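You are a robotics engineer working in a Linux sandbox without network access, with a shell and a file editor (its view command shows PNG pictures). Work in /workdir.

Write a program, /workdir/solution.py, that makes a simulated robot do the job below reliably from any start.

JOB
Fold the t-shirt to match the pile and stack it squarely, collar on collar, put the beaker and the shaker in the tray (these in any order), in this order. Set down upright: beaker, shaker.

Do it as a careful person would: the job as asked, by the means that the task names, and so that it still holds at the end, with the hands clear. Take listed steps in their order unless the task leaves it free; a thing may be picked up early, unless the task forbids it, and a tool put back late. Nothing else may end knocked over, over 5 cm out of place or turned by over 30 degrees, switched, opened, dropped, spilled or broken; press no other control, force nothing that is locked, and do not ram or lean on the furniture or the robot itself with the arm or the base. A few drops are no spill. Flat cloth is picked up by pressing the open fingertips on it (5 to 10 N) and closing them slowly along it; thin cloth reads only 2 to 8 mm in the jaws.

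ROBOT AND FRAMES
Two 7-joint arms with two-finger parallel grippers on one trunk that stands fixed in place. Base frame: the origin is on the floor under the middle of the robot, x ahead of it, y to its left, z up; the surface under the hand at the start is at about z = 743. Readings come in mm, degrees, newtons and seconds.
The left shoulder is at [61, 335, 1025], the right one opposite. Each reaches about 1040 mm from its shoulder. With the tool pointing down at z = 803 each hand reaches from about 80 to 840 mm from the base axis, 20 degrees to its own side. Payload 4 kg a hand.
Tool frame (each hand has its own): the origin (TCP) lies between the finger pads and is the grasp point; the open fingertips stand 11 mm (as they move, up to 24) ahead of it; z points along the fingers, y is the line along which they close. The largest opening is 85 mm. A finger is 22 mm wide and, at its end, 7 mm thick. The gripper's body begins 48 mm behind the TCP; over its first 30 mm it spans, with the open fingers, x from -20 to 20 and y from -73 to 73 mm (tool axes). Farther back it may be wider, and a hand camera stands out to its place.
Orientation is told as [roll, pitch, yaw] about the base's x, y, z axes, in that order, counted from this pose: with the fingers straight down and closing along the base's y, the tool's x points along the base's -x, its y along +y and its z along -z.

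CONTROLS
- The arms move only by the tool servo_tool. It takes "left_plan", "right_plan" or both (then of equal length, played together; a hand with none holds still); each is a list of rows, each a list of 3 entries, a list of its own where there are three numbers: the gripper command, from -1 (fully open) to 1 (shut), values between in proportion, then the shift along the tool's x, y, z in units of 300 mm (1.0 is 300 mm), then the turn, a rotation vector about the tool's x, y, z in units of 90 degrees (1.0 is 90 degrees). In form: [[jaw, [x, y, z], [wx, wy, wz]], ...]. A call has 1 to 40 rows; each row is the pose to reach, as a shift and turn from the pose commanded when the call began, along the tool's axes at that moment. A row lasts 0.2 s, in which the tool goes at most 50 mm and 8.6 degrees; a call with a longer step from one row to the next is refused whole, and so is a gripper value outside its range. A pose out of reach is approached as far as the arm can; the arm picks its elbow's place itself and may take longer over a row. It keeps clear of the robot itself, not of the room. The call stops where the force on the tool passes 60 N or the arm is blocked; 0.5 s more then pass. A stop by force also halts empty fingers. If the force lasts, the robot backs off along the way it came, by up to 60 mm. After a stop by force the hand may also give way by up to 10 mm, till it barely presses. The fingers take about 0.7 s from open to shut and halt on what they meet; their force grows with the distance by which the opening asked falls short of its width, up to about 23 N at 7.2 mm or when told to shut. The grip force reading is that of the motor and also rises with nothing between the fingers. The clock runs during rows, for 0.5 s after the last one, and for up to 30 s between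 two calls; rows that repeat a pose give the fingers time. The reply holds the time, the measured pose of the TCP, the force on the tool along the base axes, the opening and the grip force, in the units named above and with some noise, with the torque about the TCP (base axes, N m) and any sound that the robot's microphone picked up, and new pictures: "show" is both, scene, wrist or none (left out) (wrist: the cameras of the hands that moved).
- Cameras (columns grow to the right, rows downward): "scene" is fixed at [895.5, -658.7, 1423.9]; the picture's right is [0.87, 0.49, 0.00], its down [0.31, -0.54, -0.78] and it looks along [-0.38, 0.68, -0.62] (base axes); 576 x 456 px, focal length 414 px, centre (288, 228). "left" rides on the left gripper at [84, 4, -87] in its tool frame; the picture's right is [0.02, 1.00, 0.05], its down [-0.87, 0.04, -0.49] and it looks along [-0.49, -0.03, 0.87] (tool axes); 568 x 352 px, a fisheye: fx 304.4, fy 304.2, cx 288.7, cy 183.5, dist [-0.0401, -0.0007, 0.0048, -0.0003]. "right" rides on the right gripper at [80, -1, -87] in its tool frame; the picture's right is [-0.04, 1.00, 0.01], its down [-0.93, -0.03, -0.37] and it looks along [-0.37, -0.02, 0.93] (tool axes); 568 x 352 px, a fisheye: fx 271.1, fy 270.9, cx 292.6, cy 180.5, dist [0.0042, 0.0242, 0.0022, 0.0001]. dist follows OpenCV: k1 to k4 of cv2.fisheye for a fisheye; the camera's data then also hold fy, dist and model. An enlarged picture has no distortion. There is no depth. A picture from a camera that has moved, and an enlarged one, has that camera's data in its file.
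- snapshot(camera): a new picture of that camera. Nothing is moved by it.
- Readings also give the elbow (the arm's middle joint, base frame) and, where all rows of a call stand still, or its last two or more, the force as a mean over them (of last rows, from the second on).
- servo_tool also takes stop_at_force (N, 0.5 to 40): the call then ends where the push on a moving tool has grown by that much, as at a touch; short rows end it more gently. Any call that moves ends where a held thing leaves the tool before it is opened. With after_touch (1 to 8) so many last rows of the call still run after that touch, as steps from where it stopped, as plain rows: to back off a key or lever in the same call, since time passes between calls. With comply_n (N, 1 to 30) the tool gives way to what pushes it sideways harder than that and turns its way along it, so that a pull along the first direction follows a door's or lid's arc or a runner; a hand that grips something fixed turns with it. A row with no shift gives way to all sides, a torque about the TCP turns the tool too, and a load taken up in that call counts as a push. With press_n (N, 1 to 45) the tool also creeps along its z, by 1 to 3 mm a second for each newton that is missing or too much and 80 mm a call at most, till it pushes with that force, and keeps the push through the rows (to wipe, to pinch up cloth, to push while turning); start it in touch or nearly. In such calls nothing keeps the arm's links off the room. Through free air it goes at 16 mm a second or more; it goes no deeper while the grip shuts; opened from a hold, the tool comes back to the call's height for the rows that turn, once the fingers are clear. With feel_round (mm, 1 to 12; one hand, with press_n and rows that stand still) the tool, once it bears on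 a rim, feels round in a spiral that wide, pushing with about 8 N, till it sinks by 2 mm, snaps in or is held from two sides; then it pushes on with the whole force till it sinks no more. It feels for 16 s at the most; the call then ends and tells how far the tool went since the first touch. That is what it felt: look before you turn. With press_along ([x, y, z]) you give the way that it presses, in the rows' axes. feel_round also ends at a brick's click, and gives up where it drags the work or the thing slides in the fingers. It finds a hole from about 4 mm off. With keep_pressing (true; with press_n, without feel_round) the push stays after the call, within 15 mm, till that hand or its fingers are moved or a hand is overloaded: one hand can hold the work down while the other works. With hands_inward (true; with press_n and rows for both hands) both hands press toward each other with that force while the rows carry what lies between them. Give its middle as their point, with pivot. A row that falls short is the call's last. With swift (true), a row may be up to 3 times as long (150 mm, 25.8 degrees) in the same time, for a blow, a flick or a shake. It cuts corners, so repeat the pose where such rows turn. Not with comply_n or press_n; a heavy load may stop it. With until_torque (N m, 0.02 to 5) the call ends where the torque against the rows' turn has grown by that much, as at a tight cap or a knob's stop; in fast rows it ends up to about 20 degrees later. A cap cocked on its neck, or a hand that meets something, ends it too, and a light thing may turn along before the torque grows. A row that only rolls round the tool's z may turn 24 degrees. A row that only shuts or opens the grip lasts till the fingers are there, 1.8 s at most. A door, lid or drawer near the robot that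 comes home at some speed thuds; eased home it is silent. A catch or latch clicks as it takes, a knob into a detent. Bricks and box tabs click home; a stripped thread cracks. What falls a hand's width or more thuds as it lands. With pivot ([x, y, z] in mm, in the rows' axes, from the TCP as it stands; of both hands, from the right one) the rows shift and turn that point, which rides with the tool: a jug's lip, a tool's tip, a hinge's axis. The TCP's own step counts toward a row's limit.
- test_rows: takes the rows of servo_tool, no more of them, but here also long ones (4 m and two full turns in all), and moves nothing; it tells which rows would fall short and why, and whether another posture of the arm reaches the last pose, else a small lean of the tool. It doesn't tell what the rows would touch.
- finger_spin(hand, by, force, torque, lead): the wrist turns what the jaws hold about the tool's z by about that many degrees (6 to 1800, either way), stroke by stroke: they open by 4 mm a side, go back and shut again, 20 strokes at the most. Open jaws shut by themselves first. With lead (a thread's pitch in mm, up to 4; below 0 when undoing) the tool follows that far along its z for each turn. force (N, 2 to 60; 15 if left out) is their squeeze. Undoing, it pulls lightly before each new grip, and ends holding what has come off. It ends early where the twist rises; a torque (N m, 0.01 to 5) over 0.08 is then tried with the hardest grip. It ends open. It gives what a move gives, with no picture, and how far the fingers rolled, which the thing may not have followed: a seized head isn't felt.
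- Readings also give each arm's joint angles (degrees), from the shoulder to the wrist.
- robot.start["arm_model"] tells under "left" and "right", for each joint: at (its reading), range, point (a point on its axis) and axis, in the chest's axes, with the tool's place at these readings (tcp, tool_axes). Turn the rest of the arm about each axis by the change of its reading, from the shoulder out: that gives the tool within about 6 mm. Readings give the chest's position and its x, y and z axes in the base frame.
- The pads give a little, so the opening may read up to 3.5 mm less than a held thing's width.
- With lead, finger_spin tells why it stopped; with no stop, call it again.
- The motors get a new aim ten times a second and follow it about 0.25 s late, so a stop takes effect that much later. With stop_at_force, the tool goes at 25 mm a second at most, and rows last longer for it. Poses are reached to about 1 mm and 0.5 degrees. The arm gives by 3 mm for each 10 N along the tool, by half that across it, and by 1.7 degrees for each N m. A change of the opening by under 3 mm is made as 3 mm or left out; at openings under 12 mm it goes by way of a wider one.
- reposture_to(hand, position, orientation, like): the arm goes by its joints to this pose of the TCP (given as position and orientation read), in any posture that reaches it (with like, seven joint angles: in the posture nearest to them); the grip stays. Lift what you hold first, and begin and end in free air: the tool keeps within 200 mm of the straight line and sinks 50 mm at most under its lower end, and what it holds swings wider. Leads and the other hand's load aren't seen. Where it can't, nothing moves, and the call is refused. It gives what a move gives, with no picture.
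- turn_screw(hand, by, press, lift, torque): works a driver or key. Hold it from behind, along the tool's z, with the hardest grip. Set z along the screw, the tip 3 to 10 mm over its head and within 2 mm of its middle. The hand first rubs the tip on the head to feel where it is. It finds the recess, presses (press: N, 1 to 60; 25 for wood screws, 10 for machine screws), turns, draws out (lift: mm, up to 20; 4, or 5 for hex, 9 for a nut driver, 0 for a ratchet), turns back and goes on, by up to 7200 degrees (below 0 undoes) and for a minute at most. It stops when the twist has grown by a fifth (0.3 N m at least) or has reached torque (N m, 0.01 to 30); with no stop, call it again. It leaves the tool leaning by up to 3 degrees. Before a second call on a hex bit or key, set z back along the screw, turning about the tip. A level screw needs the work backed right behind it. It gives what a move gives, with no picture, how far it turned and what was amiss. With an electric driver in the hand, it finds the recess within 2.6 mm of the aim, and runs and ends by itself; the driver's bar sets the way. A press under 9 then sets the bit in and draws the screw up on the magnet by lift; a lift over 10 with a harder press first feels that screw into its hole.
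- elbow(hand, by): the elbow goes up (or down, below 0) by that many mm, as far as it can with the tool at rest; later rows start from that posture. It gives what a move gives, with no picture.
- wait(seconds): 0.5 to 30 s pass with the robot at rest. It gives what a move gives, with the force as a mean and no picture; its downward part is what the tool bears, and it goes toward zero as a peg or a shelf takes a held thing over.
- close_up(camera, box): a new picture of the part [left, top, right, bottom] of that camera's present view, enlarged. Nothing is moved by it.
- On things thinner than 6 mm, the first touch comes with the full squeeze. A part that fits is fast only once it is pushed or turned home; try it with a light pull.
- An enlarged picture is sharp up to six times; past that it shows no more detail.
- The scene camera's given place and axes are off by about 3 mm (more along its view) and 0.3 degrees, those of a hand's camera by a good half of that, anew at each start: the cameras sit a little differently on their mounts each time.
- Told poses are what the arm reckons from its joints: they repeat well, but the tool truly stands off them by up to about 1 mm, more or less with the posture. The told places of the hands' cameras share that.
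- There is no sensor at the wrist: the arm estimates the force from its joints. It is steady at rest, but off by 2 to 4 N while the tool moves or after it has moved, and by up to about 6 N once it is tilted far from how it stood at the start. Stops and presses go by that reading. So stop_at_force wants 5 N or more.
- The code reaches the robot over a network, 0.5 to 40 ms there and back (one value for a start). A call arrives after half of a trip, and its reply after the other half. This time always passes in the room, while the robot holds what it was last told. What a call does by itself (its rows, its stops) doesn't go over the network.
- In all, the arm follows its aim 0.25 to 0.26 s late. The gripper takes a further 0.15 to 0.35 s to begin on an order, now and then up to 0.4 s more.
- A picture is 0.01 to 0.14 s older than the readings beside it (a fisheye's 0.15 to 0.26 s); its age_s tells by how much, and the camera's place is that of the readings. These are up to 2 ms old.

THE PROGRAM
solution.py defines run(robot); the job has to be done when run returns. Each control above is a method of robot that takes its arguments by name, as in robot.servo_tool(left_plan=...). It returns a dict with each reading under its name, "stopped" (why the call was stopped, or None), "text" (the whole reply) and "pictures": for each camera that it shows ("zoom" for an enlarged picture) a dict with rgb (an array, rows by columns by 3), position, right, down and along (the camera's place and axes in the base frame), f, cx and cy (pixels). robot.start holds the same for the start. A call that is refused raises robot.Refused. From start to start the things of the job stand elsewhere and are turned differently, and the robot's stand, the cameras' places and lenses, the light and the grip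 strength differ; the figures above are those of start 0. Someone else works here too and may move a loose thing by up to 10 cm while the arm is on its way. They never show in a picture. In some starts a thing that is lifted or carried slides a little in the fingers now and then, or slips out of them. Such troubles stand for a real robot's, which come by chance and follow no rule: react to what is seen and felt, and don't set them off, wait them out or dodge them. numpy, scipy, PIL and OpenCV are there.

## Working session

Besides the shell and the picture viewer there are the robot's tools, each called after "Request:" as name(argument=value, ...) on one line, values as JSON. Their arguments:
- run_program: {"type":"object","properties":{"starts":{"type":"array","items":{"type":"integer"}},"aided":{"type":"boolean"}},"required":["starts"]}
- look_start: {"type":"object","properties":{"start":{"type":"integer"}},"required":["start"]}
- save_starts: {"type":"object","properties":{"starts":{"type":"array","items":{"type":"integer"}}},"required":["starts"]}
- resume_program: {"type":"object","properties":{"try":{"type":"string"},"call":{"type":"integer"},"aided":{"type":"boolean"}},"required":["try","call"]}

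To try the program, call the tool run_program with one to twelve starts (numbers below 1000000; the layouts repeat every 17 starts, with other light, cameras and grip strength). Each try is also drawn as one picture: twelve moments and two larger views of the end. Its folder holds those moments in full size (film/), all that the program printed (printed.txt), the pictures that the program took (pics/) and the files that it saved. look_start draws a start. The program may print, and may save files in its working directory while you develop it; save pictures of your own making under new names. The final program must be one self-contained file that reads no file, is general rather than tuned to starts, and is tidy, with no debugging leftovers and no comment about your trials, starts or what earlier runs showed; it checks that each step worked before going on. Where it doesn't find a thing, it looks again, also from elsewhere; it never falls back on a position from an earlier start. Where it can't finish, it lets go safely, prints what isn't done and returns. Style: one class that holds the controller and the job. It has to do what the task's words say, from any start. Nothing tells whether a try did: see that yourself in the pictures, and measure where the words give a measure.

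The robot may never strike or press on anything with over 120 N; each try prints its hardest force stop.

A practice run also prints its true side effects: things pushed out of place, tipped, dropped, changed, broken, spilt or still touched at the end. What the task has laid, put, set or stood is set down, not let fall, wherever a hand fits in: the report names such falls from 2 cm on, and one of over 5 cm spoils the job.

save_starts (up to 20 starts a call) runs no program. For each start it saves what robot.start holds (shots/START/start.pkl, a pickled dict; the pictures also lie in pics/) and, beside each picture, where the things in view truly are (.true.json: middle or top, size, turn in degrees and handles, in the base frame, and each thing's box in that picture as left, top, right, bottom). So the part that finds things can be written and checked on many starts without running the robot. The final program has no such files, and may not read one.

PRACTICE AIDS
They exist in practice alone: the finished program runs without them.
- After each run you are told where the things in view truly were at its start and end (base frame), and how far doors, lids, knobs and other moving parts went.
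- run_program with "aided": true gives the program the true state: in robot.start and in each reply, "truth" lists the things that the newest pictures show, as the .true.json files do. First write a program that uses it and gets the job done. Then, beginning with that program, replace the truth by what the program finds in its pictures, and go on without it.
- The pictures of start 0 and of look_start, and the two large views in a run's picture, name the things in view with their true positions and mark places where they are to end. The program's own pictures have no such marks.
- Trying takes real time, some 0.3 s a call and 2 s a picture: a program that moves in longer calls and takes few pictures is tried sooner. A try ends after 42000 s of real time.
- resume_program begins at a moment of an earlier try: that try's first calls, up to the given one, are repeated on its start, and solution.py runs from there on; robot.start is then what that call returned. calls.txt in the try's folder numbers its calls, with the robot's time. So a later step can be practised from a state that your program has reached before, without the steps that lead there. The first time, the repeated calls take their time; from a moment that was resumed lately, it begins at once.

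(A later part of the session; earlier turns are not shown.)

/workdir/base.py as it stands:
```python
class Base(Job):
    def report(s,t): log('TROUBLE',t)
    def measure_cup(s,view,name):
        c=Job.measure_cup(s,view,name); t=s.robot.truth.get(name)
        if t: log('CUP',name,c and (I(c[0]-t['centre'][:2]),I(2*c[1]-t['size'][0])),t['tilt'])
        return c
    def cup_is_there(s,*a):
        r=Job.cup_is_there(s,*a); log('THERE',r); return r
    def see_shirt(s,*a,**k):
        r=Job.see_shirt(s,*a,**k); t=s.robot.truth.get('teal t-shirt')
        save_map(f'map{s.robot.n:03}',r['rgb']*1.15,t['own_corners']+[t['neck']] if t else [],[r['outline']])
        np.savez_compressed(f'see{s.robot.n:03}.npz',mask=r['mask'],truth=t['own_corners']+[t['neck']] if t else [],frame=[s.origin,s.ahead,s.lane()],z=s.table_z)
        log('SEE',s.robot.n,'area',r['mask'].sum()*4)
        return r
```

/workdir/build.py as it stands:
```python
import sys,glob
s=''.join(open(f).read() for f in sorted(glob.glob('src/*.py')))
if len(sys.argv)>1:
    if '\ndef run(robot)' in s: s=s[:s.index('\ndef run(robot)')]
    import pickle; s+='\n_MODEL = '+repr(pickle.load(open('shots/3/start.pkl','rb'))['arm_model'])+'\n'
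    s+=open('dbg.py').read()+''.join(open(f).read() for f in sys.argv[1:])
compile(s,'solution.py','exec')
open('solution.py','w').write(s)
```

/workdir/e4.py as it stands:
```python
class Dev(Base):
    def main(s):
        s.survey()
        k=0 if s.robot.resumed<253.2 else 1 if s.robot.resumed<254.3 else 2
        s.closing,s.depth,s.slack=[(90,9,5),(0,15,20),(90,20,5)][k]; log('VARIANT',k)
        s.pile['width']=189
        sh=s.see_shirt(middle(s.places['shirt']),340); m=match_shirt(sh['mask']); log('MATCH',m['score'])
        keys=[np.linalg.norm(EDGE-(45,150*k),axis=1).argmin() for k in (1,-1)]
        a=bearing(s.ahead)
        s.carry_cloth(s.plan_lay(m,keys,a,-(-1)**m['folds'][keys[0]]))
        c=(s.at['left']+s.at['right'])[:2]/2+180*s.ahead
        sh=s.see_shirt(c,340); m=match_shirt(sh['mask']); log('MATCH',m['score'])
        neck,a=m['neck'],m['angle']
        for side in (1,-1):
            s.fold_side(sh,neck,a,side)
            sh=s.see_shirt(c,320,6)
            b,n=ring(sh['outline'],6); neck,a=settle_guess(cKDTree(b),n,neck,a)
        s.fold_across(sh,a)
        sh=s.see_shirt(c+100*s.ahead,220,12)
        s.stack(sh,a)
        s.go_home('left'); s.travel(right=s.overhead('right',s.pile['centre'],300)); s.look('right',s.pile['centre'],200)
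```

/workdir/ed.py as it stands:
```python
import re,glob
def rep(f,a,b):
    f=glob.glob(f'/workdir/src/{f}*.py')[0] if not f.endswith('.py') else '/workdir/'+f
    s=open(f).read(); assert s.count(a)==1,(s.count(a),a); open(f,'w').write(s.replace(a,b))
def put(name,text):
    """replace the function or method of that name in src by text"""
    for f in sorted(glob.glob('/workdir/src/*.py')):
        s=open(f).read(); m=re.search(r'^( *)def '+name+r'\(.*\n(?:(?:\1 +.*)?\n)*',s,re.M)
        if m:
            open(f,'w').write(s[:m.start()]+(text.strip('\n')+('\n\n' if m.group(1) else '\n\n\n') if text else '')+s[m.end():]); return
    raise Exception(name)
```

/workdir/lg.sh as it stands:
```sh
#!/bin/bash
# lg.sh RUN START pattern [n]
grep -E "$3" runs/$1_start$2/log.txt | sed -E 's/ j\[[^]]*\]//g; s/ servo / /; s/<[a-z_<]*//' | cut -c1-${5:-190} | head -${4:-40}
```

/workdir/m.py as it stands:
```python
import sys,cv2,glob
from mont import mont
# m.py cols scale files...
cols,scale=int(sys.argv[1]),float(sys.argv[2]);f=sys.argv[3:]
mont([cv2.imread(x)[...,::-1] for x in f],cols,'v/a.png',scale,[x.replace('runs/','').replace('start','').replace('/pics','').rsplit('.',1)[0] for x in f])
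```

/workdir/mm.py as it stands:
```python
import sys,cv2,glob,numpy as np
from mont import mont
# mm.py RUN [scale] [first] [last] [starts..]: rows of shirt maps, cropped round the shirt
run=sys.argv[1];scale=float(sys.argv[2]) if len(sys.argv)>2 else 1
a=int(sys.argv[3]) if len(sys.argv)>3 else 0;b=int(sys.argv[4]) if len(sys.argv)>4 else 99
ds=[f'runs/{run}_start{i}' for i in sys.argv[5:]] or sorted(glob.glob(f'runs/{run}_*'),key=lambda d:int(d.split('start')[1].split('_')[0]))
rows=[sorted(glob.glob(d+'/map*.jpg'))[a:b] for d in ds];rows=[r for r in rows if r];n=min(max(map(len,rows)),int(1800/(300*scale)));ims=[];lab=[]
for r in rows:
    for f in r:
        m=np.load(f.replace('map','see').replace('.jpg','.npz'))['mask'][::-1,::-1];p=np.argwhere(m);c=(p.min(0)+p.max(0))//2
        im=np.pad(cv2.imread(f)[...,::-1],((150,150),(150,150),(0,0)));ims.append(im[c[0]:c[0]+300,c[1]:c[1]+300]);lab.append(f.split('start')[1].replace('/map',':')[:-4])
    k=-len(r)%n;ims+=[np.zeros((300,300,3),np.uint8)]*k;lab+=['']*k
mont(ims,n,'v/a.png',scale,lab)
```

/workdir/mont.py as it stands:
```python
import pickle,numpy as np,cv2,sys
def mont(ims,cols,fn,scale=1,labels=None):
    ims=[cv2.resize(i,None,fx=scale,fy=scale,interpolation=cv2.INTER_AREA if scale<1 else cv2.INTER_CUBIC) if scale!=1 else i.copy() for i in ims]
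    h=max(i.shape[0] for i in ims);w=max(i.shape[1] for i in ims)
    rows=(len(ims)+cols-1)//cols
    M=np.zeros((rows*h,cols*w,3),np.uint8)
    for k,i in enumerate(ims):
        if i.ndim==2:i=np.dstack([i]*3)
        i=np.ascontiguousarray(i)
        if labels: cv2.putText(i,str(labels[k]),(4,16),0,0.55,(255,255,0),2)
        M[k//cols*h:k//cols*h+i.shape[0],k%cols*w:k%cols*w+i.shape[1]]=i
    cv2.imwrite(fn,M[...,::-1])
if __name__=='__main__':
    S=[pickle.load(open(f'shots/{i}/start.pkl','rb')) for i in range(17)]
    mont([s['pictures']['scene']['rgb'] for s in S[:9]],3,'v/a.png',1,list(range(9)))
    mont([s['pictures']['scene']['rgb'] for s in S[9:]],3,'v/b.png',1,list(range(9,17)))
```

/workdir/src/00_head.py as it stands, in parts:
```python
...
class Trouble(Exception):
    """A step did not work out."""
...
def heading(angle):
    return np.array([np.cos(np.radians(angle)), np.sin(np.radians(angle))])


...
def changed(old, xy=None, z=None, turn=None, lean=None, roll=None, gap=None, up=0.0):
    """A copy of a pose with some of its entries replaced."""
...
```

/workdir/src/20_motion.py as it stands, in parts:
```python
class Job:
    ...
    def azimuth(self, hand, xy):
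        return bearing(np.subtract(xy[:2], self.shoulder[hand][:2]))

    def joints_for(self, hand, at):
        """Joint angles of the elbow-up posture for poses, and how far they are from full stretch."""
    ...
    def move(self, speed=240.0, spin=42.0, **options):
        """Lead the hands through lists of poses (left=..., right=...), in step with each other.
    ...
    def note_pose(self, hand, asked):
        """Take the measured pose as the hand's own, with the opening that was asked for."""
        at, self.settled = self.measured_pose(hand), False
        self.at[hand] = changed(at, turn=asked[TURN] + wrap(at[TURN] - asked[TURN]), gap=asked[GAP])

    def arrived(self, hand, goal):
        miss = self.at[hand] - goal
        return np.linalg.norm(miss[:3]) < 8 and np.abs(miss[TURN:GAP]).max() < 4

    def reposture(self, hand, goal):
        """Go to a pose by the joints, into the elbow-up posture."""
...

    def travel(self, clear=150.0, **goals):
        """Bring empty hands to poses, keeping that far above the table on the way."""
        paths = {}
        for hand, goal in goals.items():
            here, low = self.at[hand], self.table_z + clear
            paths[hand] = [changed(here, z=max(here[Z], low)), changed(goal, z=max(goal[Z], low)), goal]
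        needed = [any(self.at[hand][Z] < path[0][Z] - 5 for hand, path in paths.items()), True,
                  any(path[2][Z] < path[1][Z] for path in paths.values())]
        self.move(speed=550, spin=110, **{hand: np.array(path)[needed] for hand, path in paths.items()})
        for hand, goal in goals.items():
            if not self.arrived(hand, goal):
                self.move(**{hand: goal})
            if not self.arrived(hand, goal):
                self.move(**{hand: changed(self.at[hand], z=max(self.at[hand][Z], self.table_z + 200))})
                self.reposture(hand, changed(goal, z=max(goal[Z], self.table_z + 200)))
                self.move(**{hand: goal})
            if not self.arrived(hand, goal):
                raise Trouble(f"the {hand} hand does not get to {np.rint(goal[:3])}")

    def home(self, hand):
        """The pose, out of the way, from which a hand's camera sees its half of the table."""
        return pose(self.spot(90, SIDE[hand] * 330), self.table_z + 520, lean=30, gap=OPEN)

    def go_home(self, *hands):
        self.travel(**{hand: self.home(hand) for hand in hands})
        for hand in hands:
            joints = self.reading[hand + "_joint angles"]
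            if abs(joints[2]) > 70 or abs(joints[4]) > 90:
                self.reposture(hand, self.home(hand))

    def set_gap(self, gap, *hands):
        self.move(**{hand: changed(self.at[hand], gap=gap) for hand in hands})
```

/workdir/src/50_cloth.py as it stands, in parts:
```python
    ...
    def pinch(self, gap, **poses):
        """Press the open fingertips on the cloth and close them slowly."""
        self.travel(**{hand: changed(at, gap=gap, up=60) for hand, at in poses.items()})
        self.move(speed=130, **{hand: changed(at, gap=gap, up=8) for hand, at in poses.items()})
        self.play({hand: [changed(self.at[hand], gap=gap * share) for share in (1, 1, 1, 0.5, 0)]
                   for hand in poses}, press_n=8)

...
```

```bash
cd /workdir && python - <<'E'
from ed import *
put('travel','''
    def travel(self, clear=150.0, **goals):
        """Bring empty hands to poses, keeping that far above the table on the way."""
        paths = {}
        for hand, goal in goals.items():
            ends = [changed(at, z=max(at[Z], self.table_z + clear)) for at in (self.at[hand], goal)]
            paths[hand] = np.array([*(self.drawn_in(hand, at) for at in ends), goal])
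        needed = [any(self.at[hand][Z] < path[0][Z] - 5 for hand, path in paths.items()),
                  any(path[2][Z] < path[1][Z] for path in paths.values()), True]
        self.move(speed=550, spin=110, **{hand: path[needed] for hand, path in paths.items()})
        for attempt in range(3):
            short = {hand: goal for hand, goal in goals.items() if not self.arrived(hand, goal)}
            if not short:
                return
            for hand, goal in short.items():
                if attempt == 1:
                    self.raise_elbow(hand)
                elif attempt == 2:
                    here, there = (self.drawn_in(hand, changed(at, z=max(at[Z], self.table_z + 200)))
                                   for at in (self.at[hand], goal))
                    self.move(**{hand: here})
                    self.reposture(hand, there)
            self.move(**short)
        if not all(self.arrived(hand, goal) for hand, goal in goals.items()):
            raise Trouble("a hand does not get to its place")

    def drawn_in(self, hand, at):
        """The pose, brought toward the shoulder if it lies beyond the arm's stretch."""
        excess = max(12 - self.joints_for(hand, at)[1], 0)
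        return changed(at, at[:2] - 1.2 * excess * heading(self.azimuth(hand, at)))

    def raise_elbow(self, hand):
        if abs(self.reading[hand + "_joint angles"][2]) > 15:
            self.reading = self.robot.elbow(hand=hand, by=300)
            self.note_pose(hand, self.at[hand])
''')
rep('50','''        self.travel(**{hand: changed(at, gap=gap, up=60)''','''        for hand in poses:
            self.raise_elbow(hand)
        self.travel(60, **{hand: changed(at, gap=gap, up=60)''')
E
python build.py base.py e4.py
```

```text
(no output)
```

Request:
resume_program(try="007_start3", call=161, aided=true)

```text
start 3: the program ran to its end; ended at 369 s after 64 calls; force stops 0; side effects: none; picture: runs/012_start3/film.png
truly, at the start (base frame, mm): teal t-shirt middle [455.0, 174.0, 777.0], its own corners (two of the hem, then the upper outer ends) [[425.0, 136.0, 745.0], [442.0, 200.0, 745.0], [449.0, 270.0, 745.0], [473.0, 98.0, 744.0]], the middle of its top edge [456.0, 212.0, 795.0], 18% lying open; beaker middle [641.0, 331.0, 772.0], turned 57.0 degrees; tray top [661.0, -432.0, 748.0], turned -72.0 degrees; shaker middle [621.0, 55.0, 780.0], turned -51.0 degrees; folded teal t-shirt middle [438.0, -470.0, 774.0], turned -89.0 degrees; folded teal t-shirt middle [448.0, -465.0, 753.0], turned -92.0 degrees
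truly, at the end (base frame, mm): teal t-shirt middle [555.0, -9.0, 748.0], its own corners (two of the hem, then the upper outer ends) [[775.0, 72.0, 754.0], [772.0, -121.0, 745.0], [448.0, -232.0, 752.0], [457.0, -18.0, 757.0]], the middle of its top edge [366.0, 8.0, 745.0], 75% lying open; beaker middle [800.0, -577.0, 772.0], turned -2.0 degrees; tray top [661.0, -432.0, 748.0], turned -72.0 degrees; shaker middle [720.0, -669.0, 780.0], turned -103.0 degrees; folded teal t-shirt middle [448.0, -465.0, 753.0], turned -92.0 degrees; folded teal t-shirt middle [438.0, -470.0, 774.0], turned -89.0 degrees; tray middle [661.0, -432.0, 751.0], turned -72.0 degrees
se Trouble("a hand does not get to its place")
<run_path>.Trouble: a hand does not get to its place
```

```bash
cd /workdir; ./lg.sh 012 3 'follow|MATCH|SEE|Trouble|Error|END|REFUS' 40 250; grep elbow runs/012_start3/log.txt | sed 's/.* j//' ; python mm.py 012 1.2 1
```

```text
SEE 28 area 94916
MATCH 0.5465228431391848
#33 follow w214 t313.4 L[410,140] h4.9 [74,0,0] g2.1 F[ 3.2 -0.1  0.6] R[407,-148] h5.3 [74,0,0] g3.5 F[ 0.5 -0.7  1. ]
SEE 39 area 137692
MATCH 0.646415814371163
#45 follow w452 t342.3 L[754,74] h9.5 [1,7,0] g3.8 F[-0.4  1.   3. ] R[459,-6] h7.2 [1,0,0] g2.1 F[ 0.6 -1.6  1.7]
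SEE 51 area 109180
  REFUSED reposture_to ['reposture', 'travel', 'pinch'] it found no way there; nothing moved
    raise Trouble("a hand does not get to its place")
>.Trouble: a hand does not get to its place
END w510 cpu4
[22,14,-58,80,37,87,-80]
[-7,-1,-42,91,14,70,-37]
[-71,2,-109,90,18,71,-42]
[-83,-44,-56,94,-46,86,20]
[-47,10,-94,93,29,71,-50]
[-157,-56,-165,52,-11,64,-11]
[57,48,-10,73,35,54,-84]
```

View /workdir/v/a.png

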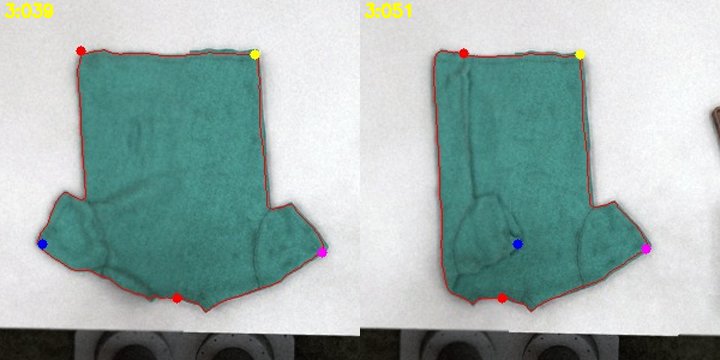

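```bash
cd /workdir && grep -A9 'SEE 51' runs/012_start3/log.txt | sed -E 's/ F\[[^]]*\]//g; s/<[a-z_<]*//' | cut -c1-260 | head -10; grep -E '^#4[2-7]' runs/012_start3/log.txt | sed -E 's/ F\[[^]]*\]//g; s/<[a-z_<]*//'| cut -c1-260
```

```text
SEE 51 area 109180
#52 elbow raise_elbow w498 t353.1 R[434,-148] h379.9 [-1,25,0] g85.0 j[-83,-44,-56,94,-46,86,20]
#53 elbow raise_elbow w499 t354.1 L[443,148] h381.6 [-2,25,0] g85.0 j[-47,10,-94,93,29,71,-50]
#54 servo travel w501 t357.1 L[447,27] h277.2 [-1,24,0] g61.2 j[6,25,-65,95,49,69,-81] R[562,-134] h252.7 [-1,18,0] g61.9 j[-111,-50,-86,87,-56,78,22]
#55 servo travel w505 t362.0 L[457,-184] h96.0 [0,23,0] g26.2 j[41,56,-46,72,65,70,-98] R[722,-115] h94.4 [1,9,0] g25.9 j[-157,-56,-165,52,-11,64,-11]
#56 elbow raise_elbow w505 t362.9 R[722,-115] h94.4 [1,9,0] g25.9 j[-157,-56,-165,52,-11,64,-11]
#57 elbow raise_elbow w507 t364.9 L[456,-184] h96.2 [0,23,0] g26.2 j[57,48,-10,73,35,54,-84]
#58 servo travel w508 t366.8 L[458,-219] h63.9 [1,22,0] g26.2 j[57,55,-14,65,39,57,-86] R[722,-115] h93.2 [1,9,0] g25.9 j[-157,-56,-165,52,-11,64,-11]
#59 servo travel w509 t368.1 R[723,-115] h199.8 [1,9,0] g25.9 j[-153,-54,-147,39,-25,82,-6]
  REFUSED reposture_to ['reposture', 'travel', 'pinch'] it found no way there; nothing moved
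#42 servo travel w254 t328.1 L[752,158] h59.8 [1,0,0] g25.5 j[8,76,-45,20,43,90,-23] R[458,224] h64.1 [1,23,0] g26.2 j[-99,-61,-134,64,-25,53,-45]
#43 servo pinch w260 t331.0 L[754,159] h8.0 [1,0,0] g25.5 j[6,80,-56,23,55,87,-26] R[457,225] h12.1 [1,23,0] g26.2 j[-91,-76,-107,66,-59,61,-29]
#44 servo pinch w381 t338.2 L[755,158] h1.2 [1,0,0] g3.8 j[6,81,-56,23,55,86,-27] R[464,225] h2.9 [1,23,0] g2.1 j[-92,-77,-107,65,-60,60,-29]
#45 servo follow w452 t342.3 L[754,74] h9.5 [1,7,0] g3.8 j[10,77,-53,33,56,76,-39] R[459,-6] h7.2 [1,0,0] g2.1 j[-105,-84,-85,90,-84,96,17]
#46 servo set_gap w476 t344.1 L[754,75] h9.1 [1,7,0] g45.1 j[10,77,-53,34,56,76,-39] R[460,-5] h7.1 [1,0,0] g45.1 j[-105,-84,-85,90,-84,96,17]
#47 servo let_go w490 t346.5 L[755,10] h63.2 [1,7,0] g45.1 j[26,82,-51,1,54,91,-28] R[461,-70] h62.5 [1,0,0] g45.1 j[-109,-79,-80,96,-78,99,27]
```

```bash
cd /workdir && python - <<'E'
from ed import *
put('raise_elbow','')
put('travel','''
    def travel(self, clear=150.0, **goals):
        """Bring empty hands to poses, keeping that far above the table on the way."""
        paths = {hand: np.array([self.above(hand, self.at[hand], clear), self.above(hand, goal, clear), goal])
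                 for hand, goal in goals.items()}
        needed = [any(self.at[hand][Z] < path[0][Z] - 5 for hand, path in paths.items()),
                  any(path[2][Z] < path[1][Z] for path in paths.values()), True]
        self.move(speed=550, spin=110, **{hand: path[needed] for hand, path in paths.items()})
        for attempt in range(3):
            short = {hand: goal for hand, goal in goals.items() if not self.arrived(hand, goal)}
            if not short:
                return
            for hand, goal in short.items():
                if attempt:
                    self.move(**{hand: self.above(hand, self.at[hand], 200)})
                    self.reposture(hand, self.above(hand, goal, 200))
            self.move(**short)
        if not all(self.arrived(hand, goal) for hand, goal in goals.items()):
            raise Trouble("a hand does not get to its place")
''')
put('drawn_in','''
    def above(self, hand, at, height):
        """The pose raised to at least that height, and drawn in if that lies beyond the arm's stretch."""
        at = changed(at, z=max(at[Z], self.table_z + height))
        excess = max(12 - self.joints_for(hand, at)[1], 0)
        return changed(at, at[:2] - 1.2 * excess * heading(self.azimuth(hand, at)))
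''')
rep('50','''        for hand in poses:
            self.raise_elbow(hand)
''','''        for hand in sorted(poses, key=lambda hand: -poses[hand][X]):
            self.reposture(hand, self.above(hand, poses[hand], 150))
''')
rep('50','(1, 1, 1, 0.5, 0)','(1, 1, 1, 1, 1, 0)')
E
python build.py base.py e4.py
```

```text
(no output)
```

Request:
resume_program(try="007_start3", call=161, aided=true)

```text
start 3: the program ran to its end; ended at 395 s after 73 calls; force stops 0; side effects: shop tee is still touched; picture: runs/013_start3/film.png
truly, at the start (base frame, mm): teal t-shirt middle [455.0, 174.0, 777.0], its own corners (two of the hem, then the upper outer ends) [[425.0, 136.0, 745.0], [442.0, 200.0, 745.0], [449.0, 270.0, 745.0], [473.0, 98.0, 744.0]], the middle of its top edge [456.0, 212.0, 795.0], 18% lying open; beaker middle [641.0, 331.0, 772.0], turned 57.0 degrees; tray top [661.0, -432.0, 748.0], turned -72.0 degrees; shaker middle [621.0, 55.0, 780.0], turned -51.0 degrees; folded teal t-shirt middle [438.0, -470.0, 774.0], turned -89.0 degrees; folded teal t-shirt middle [448.0, -465.0, 753.0], turned -92.0 degrees
truly, at the end (base frame, mm): teal t-shirt middle [650.0, -3.0, 759.0], its own corners (two of the hem, then the upper outer ends) [[767.0, 74.0, 755.0], [769.0, 16.0, 758.0], [634.0, 24.0, 748.0], [638.0, 18.0, 766.0]], the middle of its top edge [675.0, -80.0, 759.0], 28% lying open; beaker middle [800.0, -577.0, 772.0], turned -2.0 degrees; tray top [661.0, -432.0, 748.0], turned -72.0 degrees; shaker middle [720.0, -669.0, 780.0], turned -103.0 degrees; tray middle [661.0, -432.0, 751.0], turned -72.0 degrees
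ow
    raise Trouble("the cloth slipped or caught")
<run_path>.Trouble: the cloth slipped or caught
```

```bash
cd /workdir; ./lg.sh 013 3 'follow|MATCH|SEE|Trouble|Error|END|REFUS' 40 250; python mm.py 013 1.2 1
```

```text
SEE 28 area 94616
MATCH 0.5227644036769482
#34 follow w228 t317.3 L[410,141] h5.6 [75,0,0] g2.4 F[1.2 0.3 3.5] R[406,-148] h6.6 [75,0,0] g3.1 F[1.3 0.3 1.9]
SEE 40 area 133916
MATCH 0.516537697895135
  REFUSED reposture_to ['reposture', 'pinch', 'carry_cloth'] it found no way there; nothing moved
#45 follow w328 t336.6 L[748,70] h9.1 [0,7,0] g3.1 F[ 0.7 -1.6  3.2] R[484,30] h7.7 [11,0,0] g2.8 F[ 0.2 -0.6  2.7]
SEE 51 area 106468
  REFUSED reposture_to ['reposture', 'pinch', 'carry_cloth'] it found no way there; nothing moved
#56 follow w503 t362.5 L[476,42] h9.7 [-9,0,0] g3.5 F[ 2.9 -2.5  4.4] R[748,-31] h9.0 [12,7,0] g3.8 F[-0.6 -2.2  2.4]
SEE 62 area 70016
#68 follow w703 t395.0 L[745,98] h19.2 [60,15,0] g0.0 F[ 0.  -2.1  2.6] R[746,-55] h17.3 [70,15,0] g2.4 F[ 1.8 -0.7  0.3]
    self.follow({hand: path[1:] for hand, path in poses.items()})
  File "solution.py", line 1001, in follow
    raise Trouble("the cloth slipped or caught")
>.Trouble: the cloth slipped or caught
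END w703 cpu4
```

View /workdir/v/a.png

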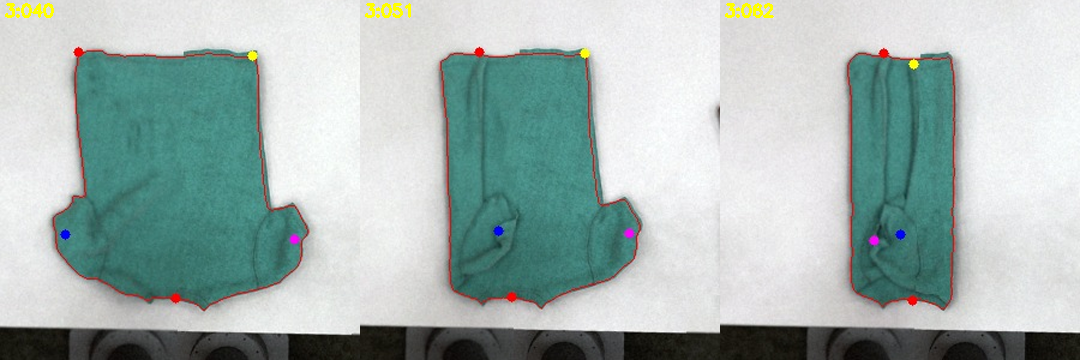

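```bash
cd /workdir
./lg.sh 013 3 'servo pinch<' 8 200; grep -E 'carry_cup|CUP|THERE|TROUB' runs/007_start9/log.txt | sed -E 's/ j\[[^]]*\]//g; s/ servo / /' | cut -c1-170 | head -30; python m.py 4 0.6 runs/007_start9/film/0[1-4]*.png runs/007_start16/pics/00[4-9]_{left,right}.png 2>&1 | tail -1; ls runs/007_start16/pics | head -20 | tr '\n' ' '
```

```text
#32 pinch w57 t304.7 L[585,146] h7.8 [35,0,0] g26.2 F[ 0.2 -0.2  0.4] R[379,-60] h7.9 [35,0,0] g25.9 F[ 0.9 -0.8  0.4]
#33 pinch w154 t311.3 L[586,146] h1.1 [35,0,0] g2.4 F[ 0.6 -0.5  8.1] R[380,-58] h1.6 [36,0,0] g3.5 F[-0.7  0.   8.3]
#43 pinch w269 t331.5 L[750,154] h9.5 [1,0,0] g26.2 F[ 0.7 -1.   1.2] R[484,192] h12.3 [11,23,0] g25.9 F[-0.3 -0.9  1.2]
#44 pinch w291 t333.6 L[752,152] h1.3 [1,1,0] g3.1 F[ 1.  -3.3  7.4] R[491,192] h7.0 [10,23,0] g2.8 F[ 0.7 -2.2  8.6]
#54 pinch w383 t353.0 L[482,-197] h12.2 [-9,22,0] g25.5 F[ 0.1 -2.9  1.4] R[752,-109] h9.2 [12,8,0] g25.5 F[ 0.1 -0.8  0.1]
#55 pinch w468 t359.5 L[488,-199] h6.3 [-8,22,0] g4.9 F[-0.4  0.6  8.4] R[756,-107] h3.4 [12,8,0] g3.8 F[0.7 1.5 8.1]
#66 pinch w579 t385.3 L[367,96] h7.4 [70,0,0] g25.9 F[ 0.2 -0.1  1.8] R[368,-54] h9.9 [80,8,0] g25.5 F[ 0.4 -1.6  0.7]
#67 pinch w666 t391.9 L[368,95] h1.7 [70,0,0] g0.0 F[2.5 0.7 7.7] R[369,-52] h3.3 [80,8,0] g2.4 F[ 0.4 -0.9  7.7]
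CUP shaker ('[-1,2]', '-3') 0
#28 travel<take_cup<carry_cup w43 t45.1 R[610,35] h96.8 [33,15,1] g85.3 F[ 0.4  0.7 -0.7]
THERE True
#31 take_cup<carry_cup<bring_cup w47 t49.5 R[610,33] h28.2 [34,15,0] g85.3 F[-1.4  0.8 -2.9]
#32 take_cup<carry_cup<bring_cup w50 t53.4 R[611,35] h30.5 [34,15,0] g50.0 F[2.  0.2 0. ]
#33 set_gap<take_cup<carry_cup w51 t54.1 R[611,35] h30.5 [34,15,0] g50.0 F[2.6 0.2 0.5]
#34 carry_cup<bring_cup<clear_the_table w54 t56.0 R[610,34] h50.2 [33,15,0] g50.4 F[-1.5 -0.3 -0.6]
#35 carry_cup<bring_cup<clear_the_table w63 t63.3 R[794,-638] h50.3 [-23,15,0] g50.4 F[-2.5  1.8 -0.8]
#36 carry_cup<bring_cup<clear_the_table w64 t64.0 R[794,-638] h50.4 [-23,15,0] g50.4 F[-4.9  3.8  7.1]
#37 wait rest<carry_cup<bring_cup w65 t65.0 L[324,342] h520.2 [0,30,0] g85.3 F[ 1.5  1.2 -0.1] R[794,-638] h50.4 [-23,15,0] g50.4 F[-4.7  3.6  6.8]
#38 carry_cup<bring_cup<clear_the_table w66 t66.2 R[793,-638] h50.3 [-23,16,0] g50.4 F[-0.2  1.8 -0.1] STOP stopped in row 4 (right hand): the force on the tool changed b
#39 carry_cup<bring_cup<clear_the_table w68 t68.1 R[793,-638] h49.4 [-23,15,0] g72.4 F[-1.1 -0.2 -0.4]
#40 wait rest<carry_cup<bring_cup w69 t69.2 L[324,342] h520.2 [0,30,0] g85.3 F[1.5 1.7 0. ] R[793,-638] h49.4 [-23,15,0] g72.4 F[-1.1 -0.1 -0.4]
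#41 carry_cup<bring_cup<clear_the_table w70 t70.8 R[792,-639] h150.2 [-23,15,0] g72.4 F[-1.5  0.3  0.3]
CUP beaker ('[0,0]', '1') 0
#49 travel<take_cup<carry_cup w79 t80.3 R[532,304] h94.2 [54,30,0] g83.6 F[-0.1  1.  -0.4]
THERE True
#52 take_cup<carry_cup<bring_cup w84 t85.7 R[530,305] h24.7 [53,30,0] g83.6 F[ 0.   1.2 -0.1]
#53 take_cup<carry_cup<bring_cup w86 t88.0 R[530,304] h23.9 [54,30,0] g51.2 F[-0.4  1.5  0.8]
#54 set_gap<take_cup<carry_cup w86 t88.7 R[530,304] h23.9 [53,30,0] g51.2 F[-0.5  1.5  0.9]
#55 carry_cup<bring_cup<clear_the_table w87 t89.4 R[532,304] h34.3 [53,30,0] g51.2 F[-0.5  1.3 -2.8]
#56 carry_cup<bring_cup<clear_the_table w97 t98.7 R[799,-463] h35.8 [26,30,0] g51.2 F[ 0.1  1.7 -1.2]
#57 carry_cup<bring_cup<clear_the_table w99 t100.5 R[833,-518] h36.3 [26,30,0] g51.2 F[ 1.3  1.5 -1.7]
#58 carry_cup<bring_cup<clear_the_table w100 t101.2 R[833,-516] h34.5 [26,30,0] g51.2 F[-0.8  2.3 -1.3]
#59 wait rest<carry_cup<bring_cup w101 t102.2 L[324,342] h520.3 [0,30,0] g85.3 F[1.  1.1 0.1] R[833,-516] h34.7 [26,30,0] g51.2 F[-0.7  2.2 -1.4]
#60 carry_cup<bring_cup<clear_the_table w103 t104.6 R[834,-516] h24.2 [26,30,0] g51.2 F[-1.   2.1  0.6] STOP stopped in row 9 (right hand): the force on the tool changed 
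#61 carry_cup<bring_cup<clear_the_table w105 t106.3 R[834,-516] h23.8 [26,30,0] g73.6 F[-0.7  2.2 -0.1]
#62 wait rest<carry_cup<bring_cup w105 t107.3 L[324,342] h520.3 [0,30,0] g85.3 F[0.8 1.2 0.1] R[834,-516] h23.9 [26,30,0] g73.6 F[-0.7  2.1  0. ]
#63 carry_cup<bring_cup<clear_the_table w107 t109.2 R[834,-515] h149.6 [26,30,0] g73.6 F[-0.5  1.8  0.5]
000_left.json 000_left.png 000_right.json 000_right.png 000_scene.json 000_scene.png 007_left.json 007_left.png 008_right.json 008_right.png 016_left.json 016_left.png 017_right.json 017_right.png 018_left.json 018_left.png 019_right.json 019_right.png 022_zoom.json 022_zoom.png 
```

```bash
cd /workdir && python m.py 2 1 runs/007_start16/pics/01[89]_*.png; grep -E 'CUP|TROUB|Trouble' runs/007_start16/log.txt | head -5
```

```text
CUP shaker ('[2,-4]', '-2') 0
CUP beaker None 0
CUP beaker None 0
CUP beaker ('[44,442]', '-8') 0
CUP beaker None 0
```

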